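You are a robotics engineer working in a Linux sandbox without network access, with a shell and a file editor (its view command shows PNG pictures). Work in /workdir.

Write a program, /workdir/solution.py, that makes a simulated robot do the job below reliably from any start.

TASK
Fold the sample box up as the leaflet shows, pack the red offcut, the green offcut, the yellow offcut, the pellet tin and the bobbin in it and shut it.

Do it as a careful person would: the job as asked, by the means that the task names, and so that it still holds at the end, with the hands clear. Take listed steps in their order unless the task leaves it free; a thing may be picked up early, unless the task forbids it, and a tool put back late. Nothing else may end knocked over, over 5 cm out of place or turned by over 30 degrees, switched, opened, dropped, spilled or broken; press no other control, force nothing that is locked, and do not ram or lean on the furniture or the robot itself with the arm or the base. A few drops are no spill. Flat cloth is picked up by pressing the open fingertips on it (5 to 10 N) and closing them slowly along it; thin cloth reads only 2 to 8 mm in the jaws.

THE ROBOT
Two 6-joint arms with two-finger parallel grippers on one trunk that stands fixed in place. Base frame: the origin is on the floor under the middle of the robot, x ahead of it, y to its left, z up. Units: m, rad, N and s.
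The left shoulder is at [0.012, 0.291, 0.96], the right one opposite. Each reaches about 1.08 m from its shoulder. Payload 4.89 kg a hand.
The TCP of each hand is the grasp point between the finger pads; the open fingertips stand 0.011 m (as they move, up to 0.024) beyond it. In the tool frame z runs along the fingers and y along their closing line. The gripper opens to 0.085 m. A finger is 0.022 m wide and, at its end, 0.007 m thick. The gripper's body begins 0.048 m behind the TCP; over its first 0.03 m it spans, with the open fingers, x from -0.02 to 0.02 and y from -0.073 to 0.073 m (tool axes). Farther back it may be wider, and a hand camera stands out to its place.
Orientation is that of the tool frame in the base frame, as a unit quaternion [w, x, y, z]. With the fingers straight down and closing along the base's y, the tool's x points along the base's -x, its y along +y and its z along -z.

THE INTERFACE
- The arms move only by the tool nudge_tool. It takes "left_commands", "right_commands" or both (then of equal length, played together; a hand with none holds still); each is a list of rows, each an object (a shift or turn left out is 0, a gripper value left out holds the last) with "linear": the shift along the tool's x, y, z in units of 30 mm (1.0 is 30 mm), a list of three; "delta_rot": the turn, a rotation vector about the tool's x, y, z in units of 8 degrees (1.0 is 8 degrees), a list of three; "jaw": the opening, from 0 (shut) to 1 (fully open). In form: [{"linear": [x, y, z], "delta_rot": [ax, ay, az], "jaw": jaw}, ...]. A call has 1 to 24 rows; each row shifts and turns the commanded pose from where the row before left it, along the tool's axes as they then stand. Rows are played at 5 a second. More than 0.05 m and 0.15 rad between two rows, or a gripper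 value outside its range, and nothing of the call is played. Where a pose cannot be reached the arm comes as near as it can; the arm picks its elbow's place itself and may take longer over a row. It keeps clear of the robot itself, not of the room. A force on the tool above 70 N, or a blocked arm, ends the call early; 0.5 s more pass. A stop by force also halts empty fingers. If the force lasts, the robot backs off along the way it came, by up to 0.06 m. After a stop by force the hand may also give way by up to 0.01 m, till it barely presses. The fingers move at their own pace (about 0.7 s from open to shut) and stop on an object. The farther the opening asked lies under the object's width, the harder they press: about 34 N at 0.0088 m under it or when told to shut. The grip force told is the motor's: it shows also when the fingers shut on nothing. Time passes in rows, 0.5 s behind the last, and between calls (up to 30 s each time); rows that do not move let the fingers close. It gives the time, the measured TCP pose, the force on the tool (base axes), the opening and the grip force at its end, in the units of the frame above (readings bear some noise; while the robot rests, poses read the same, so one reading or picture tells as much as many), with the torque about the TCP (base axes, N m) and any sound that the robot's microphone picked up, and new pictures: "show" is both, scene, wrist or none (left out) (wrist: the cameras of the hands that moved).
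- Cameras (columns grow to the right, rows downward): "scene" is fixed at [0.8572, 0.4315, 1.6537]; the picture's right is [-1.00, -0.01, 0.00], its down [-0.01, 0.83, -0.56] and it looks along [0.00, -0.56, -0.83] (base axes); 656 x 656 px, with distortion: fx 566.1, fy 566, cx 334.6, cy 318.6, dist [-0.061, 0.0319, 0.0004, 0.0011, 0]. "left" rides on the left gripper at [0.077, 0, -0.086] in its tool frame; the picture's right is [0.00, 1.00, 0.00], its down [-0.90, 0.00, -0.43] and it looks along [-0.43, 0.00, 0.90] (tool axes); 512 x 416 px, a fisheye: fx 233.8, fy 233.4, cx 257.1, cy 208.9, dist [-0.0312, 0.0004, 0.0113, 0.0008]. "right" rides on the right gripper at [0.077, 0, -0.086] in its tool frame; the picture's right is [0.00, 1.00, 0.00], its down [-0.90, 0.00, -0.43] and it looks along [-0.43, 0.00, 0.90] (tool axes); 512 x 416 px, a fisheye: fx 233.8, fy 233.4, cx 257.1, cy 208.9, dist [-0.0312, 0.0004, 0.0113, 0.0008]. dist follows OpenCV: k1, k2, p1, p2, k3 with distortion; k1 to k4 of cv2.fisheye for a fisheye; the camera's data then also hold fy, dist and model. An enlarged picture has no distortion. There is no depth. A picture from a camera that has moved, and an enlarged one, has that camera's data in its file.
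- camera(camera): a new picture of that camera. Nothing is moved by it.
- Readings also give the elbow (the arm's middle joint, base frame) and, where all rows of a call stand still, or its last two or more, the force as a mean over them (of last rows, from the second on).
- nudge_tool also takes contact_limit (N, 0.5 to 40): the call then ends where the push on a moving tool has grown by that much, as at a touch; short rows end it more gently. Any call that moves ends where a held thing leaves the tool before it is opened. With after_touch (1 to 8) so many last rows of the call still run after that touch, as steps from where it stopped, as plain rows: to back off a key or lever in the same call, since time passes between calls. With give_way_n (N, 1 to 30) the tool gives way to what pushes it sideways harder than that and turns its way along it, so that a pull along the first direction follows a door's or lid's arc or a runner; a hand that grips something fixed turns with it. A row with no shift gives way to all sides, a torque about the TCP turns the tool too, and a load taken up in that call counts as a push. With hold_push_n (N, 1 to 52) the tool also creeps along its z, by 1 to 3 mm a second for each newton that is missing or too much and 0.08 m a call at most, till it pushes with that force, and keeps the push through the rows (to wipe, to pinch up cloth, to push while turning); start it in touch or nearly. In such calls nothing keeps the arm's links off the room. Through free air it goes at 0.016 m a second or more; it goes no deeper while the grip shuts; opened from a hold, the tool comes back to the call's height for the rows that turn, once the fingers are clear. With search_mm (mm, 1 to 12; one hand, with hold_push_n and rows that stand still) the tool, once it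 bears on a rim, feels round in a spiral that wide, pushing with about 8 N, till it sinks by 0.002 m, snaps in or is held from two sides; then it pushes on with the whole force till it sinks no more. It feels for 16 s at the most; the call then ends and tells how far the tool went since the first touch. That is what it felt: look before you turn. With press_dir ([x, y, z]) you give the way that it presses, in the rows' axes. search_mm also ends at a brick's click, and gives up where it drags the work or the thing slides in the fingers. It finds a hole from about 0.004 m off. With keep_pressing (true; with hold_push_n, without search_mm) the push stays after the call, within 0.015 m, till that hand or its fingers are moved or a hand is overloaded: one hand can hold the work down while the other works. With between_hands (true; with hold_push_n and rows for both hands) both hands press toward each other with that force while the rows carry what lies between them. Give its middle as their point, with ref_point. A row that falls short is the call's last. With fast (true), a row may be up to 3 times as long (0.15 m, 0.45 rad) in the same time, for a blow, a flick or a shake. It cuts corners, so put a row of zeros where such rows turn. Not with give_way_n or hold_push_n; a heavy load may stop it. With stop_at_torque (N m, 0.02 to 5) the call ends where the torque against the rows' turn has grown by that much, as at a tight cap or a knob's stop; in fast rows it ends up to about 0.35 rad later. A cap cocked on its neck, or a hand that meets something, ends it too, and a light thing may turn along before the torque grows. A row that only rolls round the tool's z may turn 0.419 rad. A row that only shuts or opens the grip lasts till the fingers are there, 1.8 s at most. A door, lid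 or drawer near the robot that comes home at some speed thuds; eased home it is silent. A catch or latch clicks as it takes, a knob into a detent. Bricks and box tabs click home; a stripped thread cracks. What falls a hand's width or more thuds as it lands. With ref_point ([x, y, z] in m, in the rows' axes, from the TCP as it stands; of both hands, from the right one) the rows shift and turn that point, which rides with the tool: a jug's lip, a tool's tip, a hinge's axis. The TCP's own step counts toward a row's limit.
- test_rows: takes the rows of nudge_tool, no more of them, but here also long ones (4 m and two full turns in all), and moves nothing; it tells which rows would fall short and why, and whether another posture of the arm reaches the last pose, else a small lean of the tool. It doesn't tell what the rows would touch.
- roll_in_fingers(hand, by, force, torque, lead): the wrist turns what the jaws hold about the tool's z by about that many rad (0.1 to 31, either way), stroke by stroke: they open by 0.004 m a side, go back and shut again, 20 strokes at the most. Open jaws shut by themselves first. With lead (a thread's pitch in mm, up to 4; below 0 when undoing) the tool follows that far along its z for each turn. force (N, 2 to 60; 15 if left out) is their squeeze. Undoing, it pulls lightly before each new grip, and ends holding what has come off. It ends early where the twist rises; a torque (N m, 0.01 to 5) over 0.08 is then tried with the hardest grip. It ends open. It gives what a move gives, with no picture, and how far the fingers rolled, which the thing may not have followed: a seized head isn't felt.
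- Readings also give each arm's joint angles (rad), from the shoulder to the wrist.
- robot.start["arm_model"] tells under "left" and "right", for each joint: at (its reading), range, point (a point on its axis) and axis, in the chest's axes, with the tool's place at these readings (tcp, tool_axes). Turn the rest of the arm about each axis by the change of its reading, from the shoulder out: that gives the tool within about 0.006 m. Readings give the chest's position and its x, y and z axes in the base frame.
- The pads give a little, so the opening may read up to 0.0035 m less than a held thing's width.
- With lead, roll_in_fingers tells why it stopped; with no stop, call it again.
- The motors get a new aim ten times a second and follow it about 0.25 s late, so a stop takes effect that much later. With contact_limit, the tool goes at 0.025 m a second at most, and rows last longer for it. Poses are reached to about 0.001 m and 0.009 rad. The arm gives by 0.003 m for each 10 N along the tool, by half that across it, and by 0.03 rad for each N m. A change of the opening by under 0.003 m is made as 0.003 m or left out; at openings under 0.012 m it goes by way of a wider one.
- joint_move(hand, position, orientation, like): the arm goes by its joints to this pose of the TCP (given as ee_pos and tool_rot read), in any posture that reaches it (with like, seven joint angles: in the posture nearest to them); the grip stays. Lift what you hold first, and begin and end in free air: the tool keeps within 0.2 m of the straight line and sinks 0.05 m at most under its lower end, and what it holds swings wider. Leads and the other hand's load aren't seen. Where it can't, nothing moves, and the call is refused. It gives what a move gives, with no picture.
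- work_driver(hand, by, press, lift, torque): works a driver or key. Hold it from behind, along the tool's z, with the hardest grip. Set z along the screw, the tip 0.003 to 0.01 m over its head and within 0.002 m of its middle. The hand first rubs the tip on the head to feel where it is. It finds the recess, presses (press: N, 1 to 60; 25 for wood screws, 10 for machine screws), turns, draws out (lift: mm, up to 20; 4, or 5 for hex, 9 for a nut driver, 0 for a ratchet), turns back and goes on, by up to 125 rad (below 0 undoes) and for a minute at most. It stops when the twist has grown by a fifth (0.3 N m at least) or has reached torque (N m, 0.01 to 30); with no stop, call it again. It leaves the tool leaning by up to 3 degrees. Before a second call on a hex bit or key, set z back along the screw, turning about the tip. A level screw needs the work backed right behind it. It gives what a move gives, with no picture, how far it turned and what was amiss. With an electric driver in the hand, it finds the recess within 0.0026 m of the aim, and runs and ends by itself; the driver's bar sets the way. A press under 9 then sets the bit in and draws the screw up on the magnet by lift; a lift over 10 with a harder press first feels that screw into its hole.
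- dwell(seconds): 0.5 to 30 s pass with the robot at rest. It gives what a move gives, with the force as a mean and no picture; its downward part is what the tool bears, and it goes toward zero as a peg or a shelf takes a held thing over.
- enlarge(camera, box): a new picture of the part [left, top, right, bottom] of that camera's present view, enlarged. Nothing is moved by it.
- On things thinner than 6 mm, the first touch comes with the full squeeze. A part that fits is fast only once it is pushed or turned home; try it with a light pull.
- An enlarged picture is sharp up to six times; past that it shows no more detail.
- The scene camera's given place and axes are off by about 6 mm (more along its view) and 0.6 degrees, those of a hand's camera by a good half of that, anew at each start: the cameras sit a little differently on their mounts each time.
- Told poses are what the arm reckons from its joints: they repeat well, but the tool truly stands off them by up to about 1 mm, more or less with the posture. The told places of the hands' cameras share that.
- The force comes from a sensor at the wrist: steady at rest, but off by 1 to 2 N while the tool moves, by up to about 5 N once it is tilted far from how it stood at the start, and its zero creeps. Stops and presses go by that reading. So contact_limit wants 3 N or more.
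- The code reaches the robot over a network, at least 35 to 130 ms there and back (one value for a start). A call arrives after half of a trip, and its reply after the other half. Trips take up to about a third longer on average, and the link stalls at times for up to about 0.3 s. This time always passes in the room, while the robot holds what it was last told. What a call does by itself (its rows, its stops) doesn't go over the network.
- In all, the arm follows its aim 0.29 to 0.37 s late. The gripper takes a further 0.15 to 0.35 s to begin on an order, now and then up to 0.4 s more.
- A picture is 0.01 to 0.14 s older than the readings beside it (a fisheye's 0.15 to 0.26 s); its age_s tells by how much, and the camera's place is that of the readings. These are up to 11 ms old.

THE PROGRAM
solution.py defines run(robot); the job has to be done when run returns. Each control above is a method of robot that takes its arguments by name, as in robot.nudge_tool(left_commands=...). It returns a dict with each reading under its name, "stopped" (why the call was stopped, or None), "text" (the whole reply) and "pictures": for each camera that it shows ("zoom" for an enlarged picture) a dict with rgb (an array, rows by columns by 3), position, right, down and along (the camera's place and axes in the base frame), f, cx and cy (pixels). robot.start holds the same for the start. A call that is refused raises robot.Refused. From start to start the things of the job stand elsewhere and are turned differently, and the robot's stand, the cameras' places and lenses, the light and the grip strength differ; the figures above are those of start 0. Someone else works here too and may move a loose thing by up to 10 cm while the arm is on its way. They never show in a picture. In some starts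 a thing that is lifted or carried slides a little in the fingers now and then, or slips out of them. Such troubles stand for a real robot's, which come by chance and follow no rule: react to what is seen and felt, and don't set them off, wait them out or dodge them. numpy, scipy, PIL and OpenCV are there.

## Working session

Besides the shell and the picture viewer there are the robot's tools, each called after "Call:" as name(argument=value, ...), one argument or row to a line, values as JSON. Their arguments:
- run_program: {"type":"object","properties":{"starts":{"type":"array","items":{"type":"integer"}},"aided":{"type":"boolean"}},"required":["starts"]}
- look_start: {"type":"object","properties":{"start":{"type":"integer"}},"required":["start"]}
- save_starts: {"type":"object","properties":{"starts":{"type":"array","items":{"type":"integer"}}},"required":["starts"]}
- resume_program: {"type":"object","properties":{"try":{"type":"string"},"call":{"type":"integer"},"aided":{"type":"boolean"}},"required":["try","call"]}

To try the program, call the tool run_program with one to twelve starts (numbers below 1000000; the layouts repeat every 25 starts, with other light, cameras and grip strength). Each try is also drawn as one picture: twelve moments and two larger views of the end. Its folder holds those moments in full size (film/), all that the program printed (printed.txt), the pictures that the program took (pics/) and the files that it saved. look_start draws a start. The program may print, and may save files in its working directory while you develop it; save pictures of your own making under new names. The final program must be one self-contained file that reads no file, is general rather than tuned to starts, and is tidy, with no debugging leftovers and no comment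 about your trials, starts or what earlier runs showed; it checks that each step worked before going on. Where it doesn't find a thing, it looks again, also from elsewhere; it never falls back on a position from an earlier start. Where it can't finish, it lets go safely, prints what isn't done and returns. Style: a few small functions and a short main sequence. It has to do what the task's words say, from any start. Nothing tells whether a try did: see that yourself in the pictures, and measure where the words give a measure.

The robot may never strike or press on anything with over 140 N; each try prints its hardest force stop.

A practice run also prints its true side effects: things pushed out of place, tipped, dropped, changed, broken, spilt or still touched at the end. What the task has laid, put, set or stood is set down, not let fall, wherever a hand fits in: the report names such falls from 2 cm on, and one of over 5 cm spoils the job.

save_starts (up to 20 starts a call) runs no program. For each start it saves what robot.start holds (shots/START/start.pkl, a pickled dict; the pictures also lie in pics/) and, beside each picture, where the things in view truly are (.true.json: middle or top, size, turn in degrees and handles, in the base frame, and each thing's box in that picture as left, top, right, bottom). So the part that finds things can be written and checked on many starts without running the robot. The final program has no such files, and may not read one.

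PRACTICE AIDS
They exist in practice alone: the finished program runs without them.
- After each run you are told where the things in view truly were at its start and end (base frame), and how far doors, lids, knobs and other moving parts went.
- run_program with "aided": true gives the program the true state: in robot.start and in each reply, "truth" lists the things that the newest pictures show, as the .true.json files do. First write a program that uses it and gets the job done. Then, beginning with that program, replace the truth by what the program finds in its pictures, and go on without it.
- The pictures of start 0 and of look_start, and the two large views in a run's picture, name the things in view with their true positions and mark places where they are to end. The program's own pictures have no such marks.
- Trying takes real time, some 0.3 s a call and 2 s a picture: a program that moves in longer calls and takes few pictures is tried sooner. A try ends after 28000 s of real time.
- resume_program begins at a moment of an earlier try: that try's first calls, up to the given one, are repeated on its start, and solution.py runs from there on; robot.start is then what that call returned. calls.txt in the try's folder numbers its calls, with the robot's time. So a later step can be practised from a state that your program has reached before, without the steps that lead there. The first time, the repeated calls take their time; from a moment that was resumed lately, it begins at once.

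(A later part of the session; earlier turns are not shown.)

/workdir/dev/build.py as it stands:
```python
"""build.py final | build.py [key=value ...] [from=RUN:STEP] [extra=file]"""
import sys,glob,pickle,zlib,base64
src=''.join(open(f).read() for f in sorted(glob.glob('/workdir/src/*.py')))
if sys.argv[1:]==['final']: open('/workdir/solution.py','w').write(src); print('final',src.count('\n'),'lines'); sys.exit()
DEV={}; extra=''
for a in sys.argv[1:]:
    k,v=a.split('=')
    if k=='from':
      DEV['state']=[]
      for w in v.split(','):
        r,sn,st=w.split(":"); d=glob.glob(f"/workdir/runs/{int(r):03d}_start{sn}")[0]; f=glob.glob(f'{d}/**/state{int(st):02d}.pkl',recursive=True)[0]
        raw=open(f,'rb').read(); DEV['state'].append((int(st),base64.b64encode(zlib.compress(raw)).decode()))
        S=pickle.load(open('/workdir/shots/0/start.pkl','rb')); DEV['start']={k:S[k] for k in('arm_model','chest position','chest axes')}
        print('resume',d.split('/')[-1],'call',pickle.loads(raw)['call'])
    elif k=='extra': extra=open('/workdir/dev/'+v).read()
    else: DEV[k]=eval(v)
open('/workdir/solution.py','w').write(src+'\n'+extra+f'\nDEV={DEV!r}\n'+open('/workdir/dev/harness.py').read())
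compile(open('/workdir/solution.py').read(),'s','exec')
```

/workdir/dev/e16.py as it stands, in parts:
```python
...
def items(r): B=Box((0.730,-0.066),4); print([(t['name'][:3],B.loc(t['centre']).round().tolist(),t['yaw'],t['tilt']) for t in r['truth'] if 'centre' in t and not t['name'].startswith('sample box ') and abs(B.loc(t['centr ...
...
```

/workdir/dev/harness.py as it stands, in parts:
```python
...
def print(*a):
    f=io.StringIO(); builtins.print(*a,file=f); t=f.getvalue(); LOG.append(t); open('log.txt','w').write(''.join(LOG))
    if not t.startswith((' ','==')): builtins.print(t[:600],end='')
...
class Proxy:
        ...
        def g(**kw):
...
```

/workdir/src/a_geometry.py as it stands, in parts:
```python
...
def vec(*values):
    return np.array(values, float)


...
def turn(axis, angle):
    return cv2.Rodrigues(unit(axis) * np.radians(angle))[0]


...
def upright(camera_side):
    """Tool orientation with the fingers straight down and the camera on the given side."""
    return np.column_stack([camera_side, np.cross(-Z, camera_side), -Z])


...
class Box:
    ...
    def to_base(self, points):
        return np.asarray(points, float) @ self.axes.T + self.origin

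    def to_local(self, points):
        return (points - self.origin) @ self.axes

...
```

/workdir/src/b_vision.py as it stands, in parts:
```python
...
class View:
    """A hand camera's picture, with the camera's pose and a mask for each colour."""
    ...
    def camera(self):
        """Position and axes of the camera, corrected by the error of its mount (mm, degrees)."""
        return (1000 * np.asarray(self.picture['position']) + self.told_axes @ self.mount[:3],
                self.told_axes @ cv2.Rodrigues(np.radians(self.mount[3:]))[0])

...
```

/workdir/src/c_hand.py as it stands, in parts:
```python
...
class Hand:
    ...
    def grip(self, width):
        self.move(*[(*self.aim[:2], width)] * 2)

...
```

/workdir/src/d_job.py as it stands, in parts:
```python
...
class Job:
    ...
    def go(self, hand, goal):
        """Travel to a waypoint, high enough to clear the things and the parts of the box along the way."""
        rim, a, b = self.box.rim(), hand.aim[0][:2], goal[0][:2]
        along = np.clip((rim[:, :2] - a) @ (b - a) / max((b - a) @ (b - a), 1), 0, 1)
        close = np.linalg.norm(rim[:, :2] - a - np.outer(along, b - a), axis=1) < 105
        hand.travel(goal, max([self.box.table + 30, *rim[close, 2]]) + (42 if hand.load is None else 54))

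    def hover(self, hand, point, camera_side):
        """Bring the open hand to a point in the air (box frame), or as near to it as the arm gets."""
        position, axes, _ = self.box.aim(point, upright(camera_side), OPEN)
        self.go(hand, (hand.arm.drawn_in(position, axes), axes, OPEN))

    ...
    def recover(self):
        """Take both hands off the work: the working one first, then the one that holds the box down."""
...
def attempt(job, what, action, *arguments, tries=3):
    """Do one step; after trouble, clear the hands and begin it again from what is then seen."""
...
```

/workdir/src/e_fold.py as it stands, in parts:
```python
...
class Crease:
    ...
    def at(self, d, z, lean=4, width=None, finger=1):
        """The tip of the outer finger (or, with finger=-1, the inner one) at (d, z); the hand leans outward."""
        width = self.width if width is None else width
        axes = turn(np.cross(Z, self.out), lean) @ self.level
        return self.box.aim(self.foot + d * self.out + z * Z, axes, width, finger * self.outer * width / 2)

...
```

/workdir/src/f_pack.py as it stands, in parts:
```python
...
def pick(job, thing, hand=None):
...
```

Call:
resume_program(
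  try="084_start17",
  call=326,
  aided=true,
)

```text
start 17: the program ran to its end; ended at 784 s after 34 calls; force stops 0; side effects: lot bobbin was dropped, not set down; lot tin was dropped, not set down; pellet tin was let fall 8 cm into its place; bobbin was let fall 8 cm into its place; picture: runs/085_start17/film.png
truly, at the start (base frame, m): sample box middle [0.762, 0.223, 0.741], turned 33.0 degrees; red offcut middle [0.944, -0.149, 0.752], turned -35.0 degrees; sample box inside top [0.761, 0.224, 0.743], turned 33.0 degrees; green offcut middle [0.697, -0.012, 0.752], turned -47.0 degrees; yellow offcut middle [0.916, -0.028, 0.752], turned -12.0 degrees; pellet tin middle [0.818, -0.034, 0.755], turned 91.0 degrees; bobbin middle [0.848, 0.663, 0.755], turned -40.0 degrees; sample box lid middle [0.649, 0.397, 0.741], turned to -0.0 degrees (shut 90.0, open 0.0); sample box right lid wing middle [0.736, 0.457, 0.741], turned to 0.0 degrees (shut 90.0, open 0.0); sample box back wall middle [0.704, 0.312, 0.741], turned to -0.0 degrees (shut 90.0, open 0.0); sample box lid flap middle [0.597, 0.477, 0.741], turned to 0.0 degrees (shut 90.0, open 0.0); sample box right back ear middle [0.802, 0.375, 0.741], turned to 0.0 degrees (shut 90.0, open 0.0); sample box left lid wing middle [0.559, 0.342, 0.741], turned to 0.0 degrees (shut 90.0, open 0.0); sample box left back ear middle [0.607, 0.248, 0.741], turned to 0.0 degrees (shut 90.0, open 0.0); sample box right side middle [0.859, 0.286, 0.741], turned to 0.0 degrees (shut 90.0, open 0.0); sample box left side middle [0.665, 0.159, 0.741], turned to 0.0 degrees (shut 90.0, open 0.0)
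truly, at the end (base frame, m): sample box middle [0.708, 0.102, 0.741], turned 1.0 degrees; red offcut middle [0.683, 0.145, 0.755], turned 1.0 degrees; sample box inside top [0.708, 0.104, 0.743], turned 1.0 degrees; green offcut middle [0.684, 0.109, 0.755], turned 0.0 degrees; yellow offcut middle [0.684, 0.065, 0.755], turned 0.0 degrees; pellet tin middle [0.754, -0.098, 0.755], turned -122.0 degrees; bobbin middle [0.759, -0.045, 0.755], turned 58.0 degrees; sample box lid flap middle [0.704, 0.348, 0.877], turned to 57.6 degrees (shut 90.0, open 0.0); sample box lid middle [0.705, 0.287, 0.814], turned to -0.4 degrees (shut 90.0, open 0.0); sample box left lid wing middle [0.621, 0.277, 0.831], turned to 99.1 degrees (shut 90.0, open 0.0); sample box right lid wing middle [0.789, 0.28, 0.831], turned to 99.1 degrees (shut 90.0, open 0.0); sample box wall top middle [0.709, 0.024, 0.79], turned to 94.6 degrees (shut 90.0, open 0.0); sample box right front ear middle [0.772, 0.025, 0.766], turned to 89.6 degrees (shut 90.0, open 0.0); sample box front wall middle [0.709, 0.02, 0.766], turned to 89.5 degrees (shut 90.0, open 0.0); sample box inner wall middle [0.709, 0.028, 0.766], turned to 84.6 degrees (shut 90.0, open 0.0); sample box back wall middle [0.706, 0.204, 0.756], turned to 35.3 degrees (shut 90.0, open 0.0)
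truly, parts that move: sample box lid turns from 90 (shut) to 0 (open) degrees: -0 at the start, -0.6 to 0.2 on the way, -0.4 at the end; sample box right lid wing turns from 90 (shut) to 0 (open) degrees: 0 at the start, 0 to 172 on the way, 99.1 at the end; sample box back wall turns from 90 (shut) to 0 (open) degrees: -0 at the start, -0 to 90.7 on the way, 35.3 at the end; sample box lid flap turns from 90 (shut) to 0 (open) degrees: 0 at the start, 0 to 103.8 on the way, 57.6 at the end; sample box right back ear turns from 90 (shut) to 0 (open) degrees: 0 at the start, -6.9 to 172 on the way, 96.1 at the end; sample box left lid wing turns from 90 (shut) to 0 (open) degrees: 0 at the start, 0 to 172 on the way, 99.1 at the end; sample box left back ear turns from 90 (shut) to 0 (open) degrees: 0 at the start, -5.2 to 172 on the way, 96 at the end; sample box right side turns from 90 (shut) to 0 (open) degrees: 0 at the start, 0 to 137.9 on the way, 89.8 at the end
drop pellet tin 45 -96 -> (array([  43.9, -176.9,   14.8]), 180, -98.0)
{'name': 'pellet tin', 'centre': [0.753, -0.076, 0.755], 'size': [0.044, 0.044, 0.03], 'yaw': -98.0, 'tilt': 180, 'foot_top_z': [0.74, 0.77]}
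{'name': 'pellet tin', 'centre': [0.753, -0.076, 0.755], 'size': [0.044, 0.044, 0.03], 'yaw': -98.0, 'tilt': 180, 'foot_top_z': [0.74, 0.77]}
{'name': 'pellet tin', 'centre': [0.753, -0.076, 0.755], 'size': [0.044, 0.044, 0.03], 'yaw': -98.0, 'tilt': 180, 'foot_top_z': [0.74, 0.77]}
drop bobbin 45 -96 -> (array([  50.1, -146. ,   14.8]), 180, 58.0)
{'name': 'bobbin', 'centre': [0.759, -0.045, 0.755], 'size': [0.046, 0.046, 0.03], 'yaw': 58.0, 'tilt': 180, 'foot_top_z': [0.74, 0.77]}
{'name': 'bobbin', 'centre': [0.759, -0.045, 0.755], 'size': [0.046, 0.046, 0.03], 'yaw': 58.0, 'tilt': 180, 'foot_top_z': [0.74, 0.77]}
{'name': 'bobbin', 'centre': [0.759, -0.045, 0.755], 'size': [0.046, 0.046, 0.03], 'yaw': 58.0, 'tilt': 180, 'foot_top_z': [0.74, 0.77]}
end step 21 t=784 wall=65
```

```bash
cd /workdir && ls runs/085_start17/pics | head -40; cat dev/sheet.py
```

```text
376_right.json
376_right.png
378_right.json
378_right.png
387_right.json
387_right.png
389_right.json
389_right.png
391_right.json
391_right.png
394_right.json
394_right.png
396_right.json
396_right.png
405_right.json
405_right.png
407_right.json
407_right.png
409_right.json
409_right.png
411_right.json
411_right.png
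import sys,glob,cv2,numpy as np
# usage: sheet.py run cols size [pattern/indices...]
d=sorted(glob.glob(f'/workdir/runs/{int(sys.argv[1]):03d}_*'))[0]; cols=int(sys.argv[2]); S=int(sys.argv[3])
fs=[f for f in sorted(glob.glob(d+'/pics/*.png')) if not f.split('/')[-1].startswith('000')]
if len(sys.argv)>4:
    sel=[]
    for a in sys.argv[4:]:
        if a[0].isdigit() and ':' in a or a.startswith(':') or a.startswith('-'):
            lo,hi=(a.split(':')+[''])[:2]; sel+=fs[int(lo) if lo else None:int(hi) if hi else None]
        else: sel+=[f for f in fs if a in f.split('/')[-1]]
    fs=sel
ims=[]
for f in fs:
    im=cv2.imread(f); k=S/max(im.shape[:2]); im=cv2.resize(im,None,fx=k,fy=k,interpolation=cv2.INTER_AREA)[:S,:S]
    g=np.clip((im/255.)**0.8*255*1.1,0,255).astype(np.uint8)
    im=cv2.copyMakeBorder(g,0,S-im.shape[0],0,S-im.shape[1],0); cv2.putText(im,f.split('/')[-1][:-4],(3,14),0,0.5,(0,255,255),1); ims.append(im)
while len(ims)%cols: ims.append(np.zeros((S,S,3),np.uint8))
cv2.imwrite('/workdir/pics/sheet.png',np.vstack([np.hstack(ims[i:i+cols]) for i in range(0,len(ims),cols)]))
print(len(fs),'pictures')
```

```bash
cd /workdir && python3 dev/sheet.py 85 3 480 378_ 389_ 391_ 405_ 407_ 411_
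```

```text
6 pictures
```

View /workdir/pics/sheet.png

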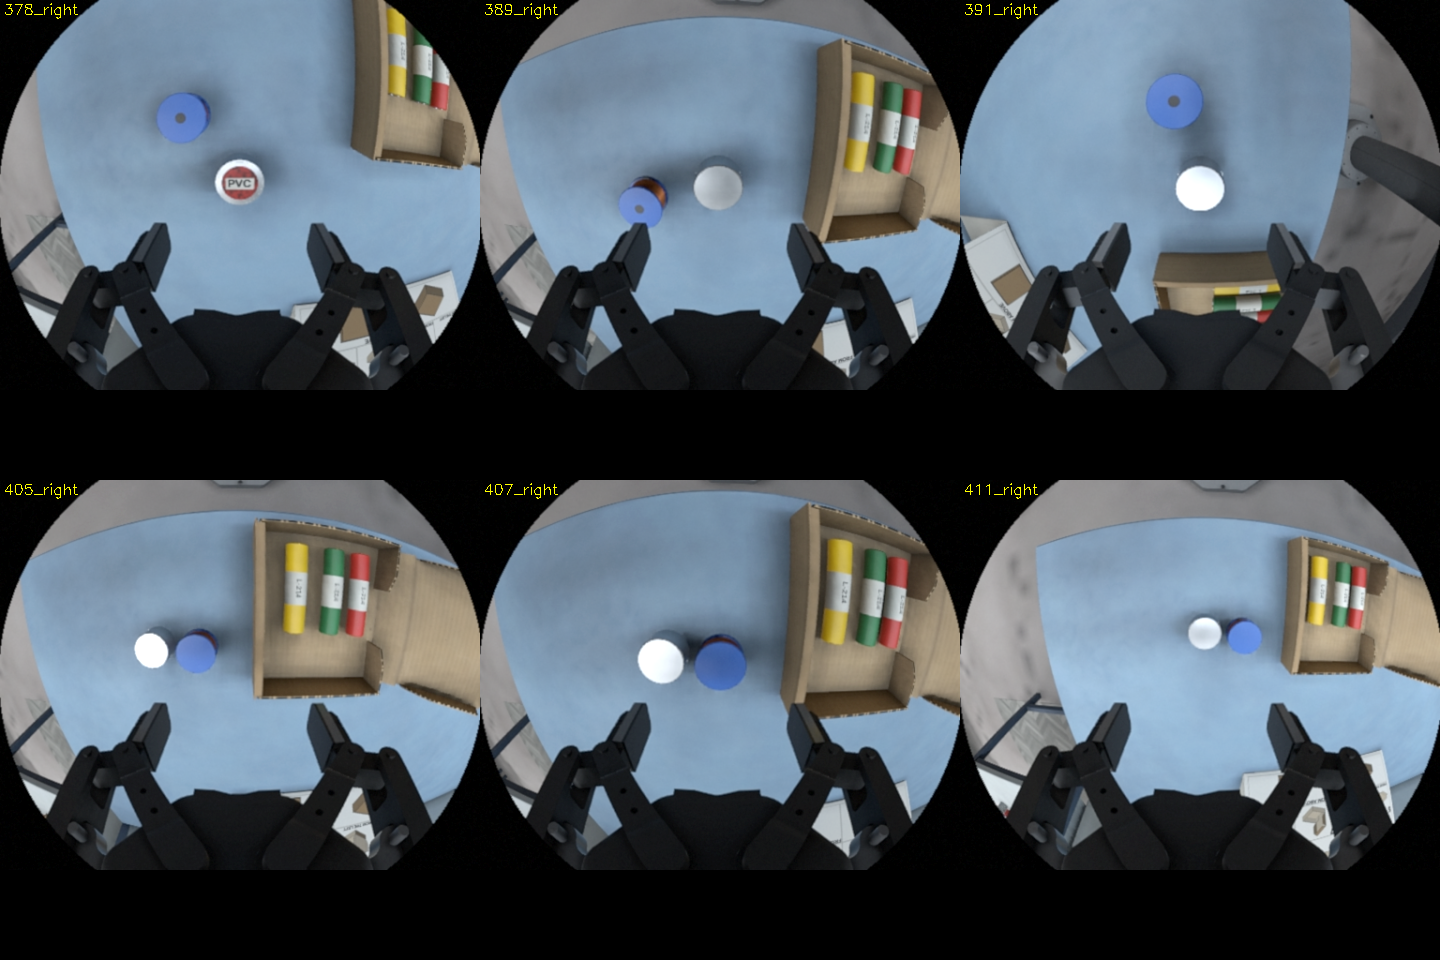

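```bash
cd /workdir && cat > dev/x90.py <<'E'
def truth_of(job,hand,thing):
    T=[t for t in hand.robot.camera(camera=hand.name).get('truth') or [] if t['name']==thing.name]
    return T[0] if T else None
def locate(job,hand,thing):
    t=truth_of(job,hand,thing)
    if t: thing.foot=vec(*(1000*np.array(t['centre'][:2])),1000*t['foot_top_z'][0])
    return bool(t)
def drop_at(job,thing,x,y):
    hand=pick(job,thing); g=hand.load
    axes=job.box.axes@turn(Y,-g.lean)@upright(-X)
    job.go(hand,g.at(job.box.to_base((x,y,84)),0,axes=axes))
    hand.load=None; hand.grip(70); hand.grip(70)
    job.hover(hand,(x,y,150),-X)
    t=truth_of(job,hand,thing)
    print('drop',thing.name,x,y,'->',t and (job.box.to_local(1000*np.array(t['centre'])),t['tilt'],t['yaw']),hand.robot.n)
    return t
def pack_things(job):
    attempt(job,'packing the pellet tin',experiment,tries=1)
    raise Done
def experiment(job):
    for thing in job.things[3:]:
        for x,y in DEV['spots'][thing.name]:
            t=drop_at(job,thing,x,y)
            if t is None or 8<t['tilt']<172:
                if t:
                    p=job.box.to_local(1000*np.array(t['centre']))
                    for d,side in (((0,0,100),-X),((0,0,100),-Y),((0,-60,200),-X)):
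                        job.hover(job.right,vec(p[0],p[1],0)+d,side); truth_of(job,job.right,thing)
                    print(t)
                break
            thing.foot=vec(*(1000*np.array(t['centre'][:2])),job.box.table)
E
python3 dev/build.py extra=x90.py from=84:17:20 "spots={'pellet tin':[(45,-102),(45,-90),(45,-85),(45,-80),(45,-75),(45,-68),(45,-62),(45,-56),(92,-40),(98,-40),(108,-40)],'bobbin':[(-20,-102),(-20,-90),(-20,-85),(-20,-80),(-20,-75),(-20,-68),(-20,-60),(10,-30),(20,0)]}"
```

```text
resume 084_start17 call 326
```

Call:
resume_program(
  try="084_start17",
  call=326,
  aided=true,
)

```text
start 17: the program ran to its end; ended at 782 s after 31 calls; force stops 0; side effects: none; picture: runs/086_start17/film.png
truly, at the start (base frame, m): sample box middle [0.762, 0.223, 0.741], turned 33.0 degrees; red offcut middle [0.944, -0.149, 0.752], turned -35.0 degrees; sample box inside top [0.761, 0.224, 0.743], turned 33.0 degrees; green offcut middle [0.697, -0.012, 0.752], turned -47.0 degrees; yellow offcut middle [0.916, -0.028, 0.752], turned -12.0 degrees; pellet tin middle [0.818, -0.034, 0.755], turned 91.0 degrees; bobbin middle [0.848, 0.663, 0.755], turned -40.0 degrees; sample box lid middle [0.649, 0.397, 0.741], turned to -0.0 degrees (shut 90.0, open 0.0); sample box right lid wing middle [0.736, 0.457, 0.741], turned to 0.0 degrees (shut 90.0, open 0.0); sample box back wall middle [0.704, 0.312, 0.741], turned to -0.0 degrees (shut 90.0, open 0.0); sample box lid flap middle [0.597, 0.477, 0.741], turned to 0.0 degrees (shut 90.0, open 0.0); sample box right back ear middle [0.802, 0.375, 0.741], turned to 0.0 degrees (shut 90.0, open 0.0); sample box left lid wing middle [0.559, 0.342, 0.741], turned to 0.0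 degrees (shut 90.0, open 0.0); sample box left back ear middle [0.607, 0.248, 0.741], turned to 0.0 degrees (shut 90.0, open 0.0); sample box right side middle [0.859, 0.286, 0.741], turned to 0.0 degrees (shut 90.0, open 0.0); sample box left side middle [0.665, 0.159, 0.741], turned to 0.0 degrees (shut 90.0, open 0.0)
truly, at the end (base frame, m): sample box middle [0.708, 0.102, 0.741], turned 1.0 degrees; red offcut middle [0.683, 0.144, 0.755], turned 1.0 degrees; sample box inside top [0.708, 0.103, 0.743], turned 1.0 degrees; green offcut middle [0.684, 0.109, 0.755], turned 0.0 degrees; yellow offcut middle [0.684, 0.065, 0.755], turned 0.0 degrees; pellet tin middle [0.747, -0.065, 0.755], turned 68.0 degrees; bobbin middle [0.775, -0.154, 0.755], turned -41.0 degrees; sample box lid flap middle [0.704, 0.348, 0.878], turned to 57.6 degrees (shut 90.0, open 0.0); sample box wall top middle [0.709, 0.023, 0.79], turned to 94.7 degrees (shut 90.0, open 0.0); sample box lid middle [0.705, 0.286, 0.814], turned to -0.4 degrees (shut 90.0, open 0.0); sample box front wall middle [0.709, 0.02, 0.766], turned to 89.4 degrees (shut 90.0, open 0.0); sample box left lid wing middle [0.621, 0.277, 0.831], turned to 99.1 degrees (shut 90.0, open 0.0); sample box inner wall middle [0.709, 0.027, 0.766], turned to 84.5 degrees (shut 90.0, open 0.0); sample box right lid wing middle [0.789, 0.279, 0.831], turned to 99.1 degrees (shut 90.0, open 0.0); sample box right side middle [0.8, 0.103, 0.766], turned to 89.8 degrees (shut 90.0, open 0.0); sample box back wall middle [0.707, 0.203, 0.756], turned to 35.3 degrees (shut 90.0, open 0.0)
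truly, parts that move: sample box lid turns from 90 (shut) to 0 (open) degrees: -0 at the start, -0.4 to -0 on the way, -0.4 at the end; sample box right lid wing turns from 90 (shut) to 0 (open) degrees: 0 at the start, 0 to 99.1 on the way, 99.1 at the end; sample box back wall turns from 90 (shut) to 0 (open) degrees: -0 at the start, -0 to 35.3 on the way, 35.3 at the end; sample box lid flap turns from 90 (shut) to 0 (open) degrees: 0 at the start, 0 to 57.6 on the way, 57.6 at the end; sample box right back ear turns from 90 (shut) to 0 (open) degrees: 0 at the start, 0 to 96.1 on the way, 96.1 at the end; sample box left lid wing turns from 90 (shut) to 0 (open) degrees: 0 at the start, 0 to 99.1 on the way, 99.1 at the end; sample box left back ear turns from 90 (shut) to 0 (open) degrees: 0 at the start, 0 to 96 on the way, 96 at the end; sample box right side turns from 90 (shut) to 0 (open) degrees: 0 at the start, 0 to 89.8 on the way, 89.8 at the end
drop pellet tin 45 -102 -> (array([  19.7, -205.8,   14.8]), 180, -89.0) 337
drop pellet tin 45 -90 -> (array([  44. , -169.9,   14.8]), 0, 74.0) 348
packing the pellet tin: right hand stopped in row 3 (right hand): the held thing left the tool; the commanded pose is now the measured one
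Stopped, as packing the pellet tin did not succeed. Not done: packing the things, shutting the box.
end step 21 t=782 wall=56
```

```bash
cd /workdir && python3 - <<'E'
import pickle,glob,re,numpy as np
from scipy.spatial.transform import Rotation
np.set_printoptions(suppress=True,precision=0)
for f in sorted(glob.glob('runs/*/views.pkl')):
    try: V=pickle.load(open(f,'rb'))
    except Exception as e: continue
    tr=V.get('trace',[])
    for i,t in enumerate(tr):
        r=t[3]
        if r['stopped'] and 'left the tool' in r['stopped']:
            h='left' if '(left hand' in r['stopped'] else 'right'
            w=tr[i-1][3][h+'_grip_width']*1000
            if w<15: continue
            j=i-1
            while tr[j-1][3][h+'_grip_width']*1000<w+3 and i-j<6: j-=1
            p=lambda k:1000*np.array(tr[k][3][h+'_ee_pos'])
            print(f.split('/')[1],t[0],h[0],'w%.0f'%w,re.search(r'row \d+',r['stopped'])[0] if 'row' in r['stopped'] else '','of',t[2][0][1],'since grip: %.1fs'%(r['time']-tr[j][3]['time']),p(i)-p(j))
E
```

```text
058_start0 140 r w41 row 4 of 10 since grip: 1.5s [  0.   4. -10.]
058_start0 165 r w36 row 4 of 4 since grip: 2.2s [ -1. -12. -32.]
059_start6 142 r w46 row 1 of 1 since grip: 3.6s [  0.   2. -11.]
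061_start0 184 r w44 row 3 of 3 since grip: 4.0s [  0.   5. -29.]
062_start1 183 r w46 row 1 of 1 since grip: 4.6s [ -0.   2. -12.]
062_start1 190 r w27 row 1 of 1 since grip: 1.3s [ 0. -3. -1.]
062_start2 29 l w87 row 2 of 2 since grip: 18.9s [-162. -278. -141.]
062_start6 164 r w45 row 1 of 1 since grip: 4.5s [ 0.  2. -7.]
062_start6 167 r w41 row 2 of 2 since grip: 4.3s [ -1.   5. -15.]
064_start2 29 l w87 row 2 of 2 since grip: 17.8s [-151. -269. -143.]
066_start6 284 l w46 row 6 of 22 since grip: 3.2s [-15. -37. 177.]
068_start0 279 r w43 row 3 of 3 since grip: 1.4s [-0. -0. 25.]
068_start2 152 r w48 row 10 of 10 since grip: 5.2s [  0.   5. -29.]
068_start3 150 r w47 row 10 of 10 since grip: 5.0s [  0.   5. -30.]
068_start4 167 l w74 row 3 of 4 since grip: 17.1s [-0.  1. 46.]
068_start4 169 r w47 row 10 of 10 since grip: 6.0s [  0.   6. -24.]
068_start5 157 r w48 row 9 of 10 since grip: 5.9s [ -1.  15. -34.]
078_start10 139 l w74 row 3 of 4 since grip: 17.5s [-1. -0. 43.]
078_start10 141 r w48 row 10 of 10 since grip: 8.2s [  0.  17. -35.]
078_start11 150 r w48 row 7 of 10 since grip: 5.8s [  1.  15. -26.]
078_start7 139 l w72 row 3 of 4 since grip: 16.9s [-1.  1. 48.]
078_start7 141 r w46 row 10 of 10 since grip: 5.7s [  1.   6. -24.]
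078_start9 311 l w45 row 6 of 18 since grip: 3.0s [ -8. -38. 173.]
080_start6 145 r w42 row 1 of 1 since grip: 2.0s [-0.  1. -4.]
081_start25 146 l w71 row 3 of 4 since grip: 17.6s [-1.  0. 50.]
081_start25 290 r w43 row 7 of 13 since grip: 3.5s [-58. 172.  85.]
081_start26 159 l w74 row 3 of 4 since grip: 17.2s [-0.  0. 40.]
081_start27 145 l w72 row 3 of 4 since grip: 18.5s [-0.  0. 42.]
081_start29 172 l w74 row 3 of 4 since grip: 18.8s [-1. -0. 48.]
081_start30 161 r w49 row 6 of 9 since grip: 5.4s [ -0.  12. -26.]
084_start12 173 l w74 row 3 of 4 since grip: 17.3s [-0.  0. 40.]
084_start17 206 l w74 row 3 of 4 since grip: 18.7s [-0. -0. 39.]
084_start25 303 r w43 row 3 of 3 since grip: 1.3s [ 0. -0. 25.]
084_start41 167 l w73 row 3 of 4 since grip: 17.7s [-0.  0. 48.]
084_start41 319 r w45 row 5 of 21 since grip: 3.0s [13. 38. 90.]
084_start42 223 l w74 row 3 of 4 since grip: 18.2s [-0.  1. 41.]
086_start17 354 r w43 row 3 of 3 since grip: 1.6s [-0.  0. 25.]
```

```bash
cd /workdir && python3 - <<'E'
s=open('dev/x90.py').read()
s=s.replace("            t=drop_at(job,thing,x,y)\n","""            try: t=drop_at(job,thing,x,y)
            except Trouble as e: print(e); job.recover(); continue
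""")
open('dev/x90.py','w').write(s)
E
python3 dev/build.py extra=x90.py from=84:17:20 "spots={'pellet tin':[(45,-106),(45,-85),(45,-80),(45,-80),(45,-75),(45,-68),(45,-62),(45,-56),(92,-40),(98,-40),(108,-40)],'bobbin':[(-20,-102),(-20,-90),(-20,-85),(-20,-80),(-20,-75),(-20,-68),(-20,-60),(10,-30),(20,0)]}"
```

```text
resume 084_start17 call 326
```

Call:
resume_program(
  try="084_start17",
  call=326,
  aided=true,
)

```text
start 17: the program ran to its end; ended at 803 s after 45 calls; force stops 0; side effects: lot bobbin was dropped, not set down; lot tin was dropped, not set down; pellet tin was let fall 8 cm into its place; bobbin was let fall 7 cm into its place; picture: runs/087_start17/film.png
truly, at the start (base frame, m): sample box middle [0.762, 0.223, 0.741], turned 33.0 degrees; red offcut middle [0.944, -0.149, 0.752], turned -35.0 degrees; sample box inside top [0.761, 0.224, 0.743], turned 33.0 degrees; green offcut middle [0.697, -0.012, 0.752], turned -47.0 degrees; yellow offcut middle [0.916, -0.028, 0.752], turned -12.0 degrees; pellet tin middle [0.818, -0.034, 0.755], turned 91.0 degrees; bobbin middle [0.848, 0.663, 0.755], turned -40.0 degrees; sample box lid middle [0.649, 0.397, 0.741], turned to -0.0 degrees (shut 90.0, open 0.0); sample box right lid wing middle [0.736, 0.457, 0.741], turned to 0.0 degrees (shut 90.0, open 0.0); sample box back wall middle [0.704, 0.312, 0.741], turned to -0.0 degrees (shut 90.0, open 0.0); sample box lid flap middle [0.597, 0.477, 0.741], turned to 0.0 degrees (shut 90.0, open 0.0); sample box right back ear middle [0.802, 0.375, 0.741], turned to 0.0 degrees (shut 90.0, open 0.0); sample box left lid wing middle [0.559, 0.342, 0.741], turned to 0.0 degrees (shut 90.0, open 0.0); sample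 box left back ear middle [0.607, 0.248, 0.741], turned to 0.0 degrees (shut 90.0, open 0.0); sample box right side middle [0.859, 0.286, 0.741], turned to 0.0 degrees (shut 90.0, open 0.0); sample box left side middle [0.665, 0.159, 0.741], turned to 0.0 degrees (shut 90.0, open 0.0)
truly, at the end (base frame, m): sample box middle [0.708, 0.107, 0.741], turned 1.0 degrees; red offcut middle [0.683, 0.147, 0.755], turned 1.0 degrees; sample box inside top [0.708, 0.109, 0.743], turned 1.0 degrees; green offcut middle [0.683, 0.112, 0.755], turned 0.0 degrees; yellow offcut middle [0.684, 0.069, 0.755], turned 0.0 degrees; pellet tin middle [0.754, 0.004, 0.762], turned -179.0 degrees; bobbin middle [0.687, 0.005, 0.763], turned 0.0 degrees; sample box lid flap middle [0.705, 0.353, 0.878], turned to 57.6 degrees (shut 90.0, open 0.0); sample box lid middle [0.706, 0.292, 0.814], turned to -0.4 degrees (shut 90.0, open 0.0); sample box left lid wing middle [0.622, 0.283, 0.831], turned to 99.1 degrees (shut 90.0, open 0.0); sample box right lid wing middle [0.79, 0.284, 0.831], turned to 99.1 degrees (shut 90.0, open 0.0); sample box wall top middle [0.709, 0.029, 0.79], turned to 94.3 degrees (shut 90.0, open 0.0); sample box front wall middle [0.709, 0.026, 0.766], turned to 89.4 degrees (shut 90.0, open 0.0); sample box inner wall middle [0.709, 0.033, 0.766], turned to 84.8 degrees (shut 90.0, open 0.0); sample box back wall middle [0.707, 0.209, 0.756], turned to 35.5 degrees (shut 90.0, open 0.0); sample box left side middle [0.616, 0.107, 0.766], turned to 89.8 degrees (shut 90.0, open 0.0)
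truly, parts that move: sample box lid turns from 90 (shut) to 0 (open) degrees: -0 at the start, -0.4 to -0 on the way, -0.4 at the end; sample box right lid wing turns from 90 (shut) to 0 (open) degrees: 0 at the start, 0 to 99.1 on the way, 99.1 at the end; sample box back wall turns from 90 (shut) to 0 (open) degrees: -0 at the start, -0 to 35.5 on the way, 35.5 at the end; sample box lid flap turns from 90 (shut) to 0 (open) degrees: 0 at the start, 0 to 57.6 on the way, 57.6 at the end; sample box right back ear turns from 90 (shut) to 0 (open) degrees: 0 at the start, 0 to 96.1 on the way, 96.1 at the end; sample box left lid wing turns from 90 (shut) to 0 (open) degrees: 0 at the start, 0 to 99.1 on the way, 99.1 at the end; sample box left back ear turns from 90 (shut) to 0 (open) degrees: 0 at the start, 0 to 96 on the way, 96 at the end; sample box right side turns from 90 (shut) to 0 (open) degrees: 0 at the start, 0 to 89.8 on the way, 89.8 at the end
drop pellet tin 45 -106 -> (array([  30.4, -105.8,   14.8]), 0, 83.0) 337
drop pellet tin 45 -85 -> (array([ 45.5, -97. ,  21.8]), 90, -179.0) 348
{'name': 'pellet tin', 'centre': [0.754, 0.004, 0.762], 'size': [0.044, 0.044, 0.03], 'yaw': -179.0, 'tilt': 90, 'foot_top_z': [0.736, 0.788]}
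drop bobbin -20 -102 -> (array([-21.5, -95.5,  22.8]), 90, 0.0) 365
{'name': 'bobbin', 'centre': [0.687, 0.005, 0.763], 'size': [0.046, 0.046, 0.03], 'yaw': 0.0, 'tilt': 90, 'foot_top_z': [0.731, 0.796]}
end step 21 t=803 wall=77
```

```bash
cd /workdir && python3 dev/sheet.py 87 3 480 -8:-5 -3:
```

```text
6 pictures
```

View /workdir/pics/sheet.png

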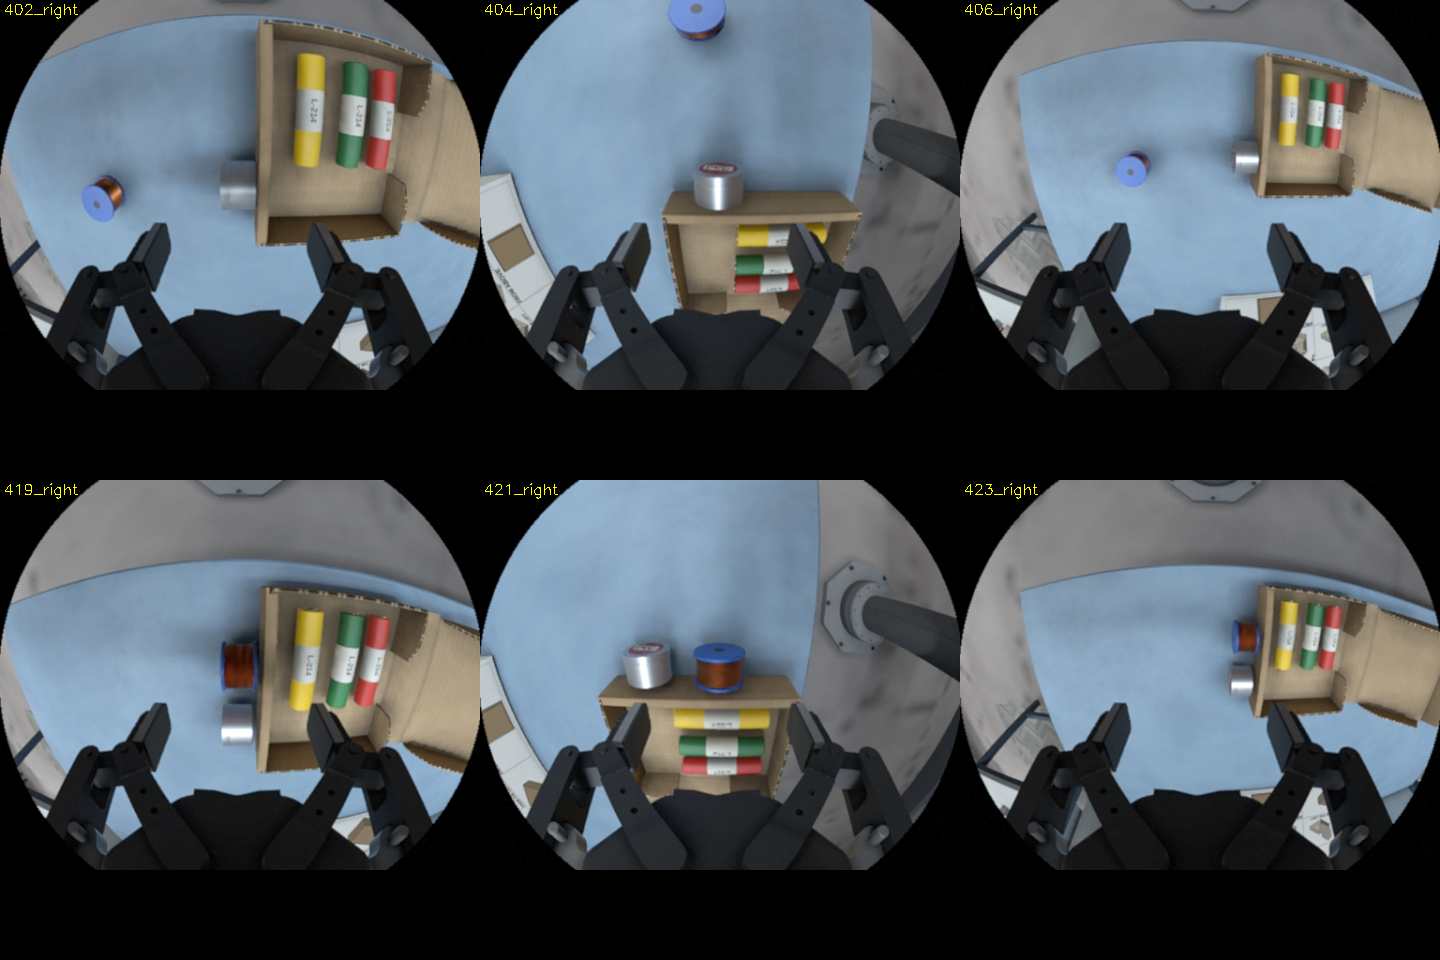

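```bash
cd /workdir && cat dev/showmask.py; cat > dev/tum.py <<'E'
import sys,glob,json,pickle,cv2,numpy as np
exec(''.join(open(f).read() for f in sorted(glob.glob('/workdir/src/*.py'))))
def load(run,n):
    d=glob.glob(f'/workdir/runs/{run:03d}_*')[0] if isinstance(run,int) else '/workdir/runs/'+run
    f=glob.glob(f'{d}/pics/{n:03d}_*.png')[0]; cam=f.split('_')[-1][:-4]
    pic=json.load(open(f[:-4]+'.json')); pic['rgb']=cv2.imread(f)[...,::-1]
    S=pickle.load(open(d+'/state_end.pkl','rb')); h=S['hands'][cam=='right']
    return View(pic,h['mount'],h['tint'],S['box'][1]),S
COL={'table':(120,90,60),'card':(60,120,160),'grey':(200,200,200),'red':(0,0,255),'green':(0,160,0),'yellow':(0,255,255),'blue':(255,0,0)}
if __name__=='__main__':
    out=[]
    for a in sys.argv[1:]:
        r,n,u,v=map(int,a.split(':')); V,S=load(r,n)
        m=sum(V.mask[k][...,None]*np.array(c) for k,c in COL.items()).astype(np.uint8)
        crop=lambda im:cv2.resize(im[v-60:v+60,u-60:u+60],None,fx=2,fy=2,interpolation=0)
        out.append(np.vstack([crop(V.picture['rgb'][...,::-1]),crop(m)]))
    cv2.imwrite('/workdir/pics/sheet.png',np.hstack(out))
E
python3 dev/tum.py 87:402:255:200 87:404:255:200 87:419:255:230 87:421:220:200 85:389:225:200 85:407:230:195
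```

```text
exec(open('/workdir/dev/vt.py').read())
COL={'table':(200,120,60),'card':(60,170,220),'grey':(128,128,128),'red':(0,0,255),'green':(0,200,0),'yellow':(0,255,255),'blue':(255,0,0)}
ims=[]
for a in sys.argv[1:]:
    r,s,c=a.split(':'); d=run_dir(r,s); pics,views=run_pics(d)
    v=[v for v in views if v[0]==int(c)][0]; f=[p for p in pics if p[0]==int(c)][0][3]
    view=View(loadpic(f),v[2],v[3],v[5]); box=Box(v[4],v[5],v[6])
    m=np.zeros((416,512,3),np.uint8)
    for n,col in COL.items(): m[view.mask[n]>0]=col
    sil=view.silhouette(box); m[(sil-cv2.erode(sil,np.ones((3,3))))>0]=255
    ims.append(np.hstack([draw(view,box,1.4),cv2.resize(m,None,fx=1.4,fy=1.4,interpolation=cv2.INTER_NEAREST)]))
cv2.imwrite('/workdir/pics/sheet.png',np.vstack(ims))
```

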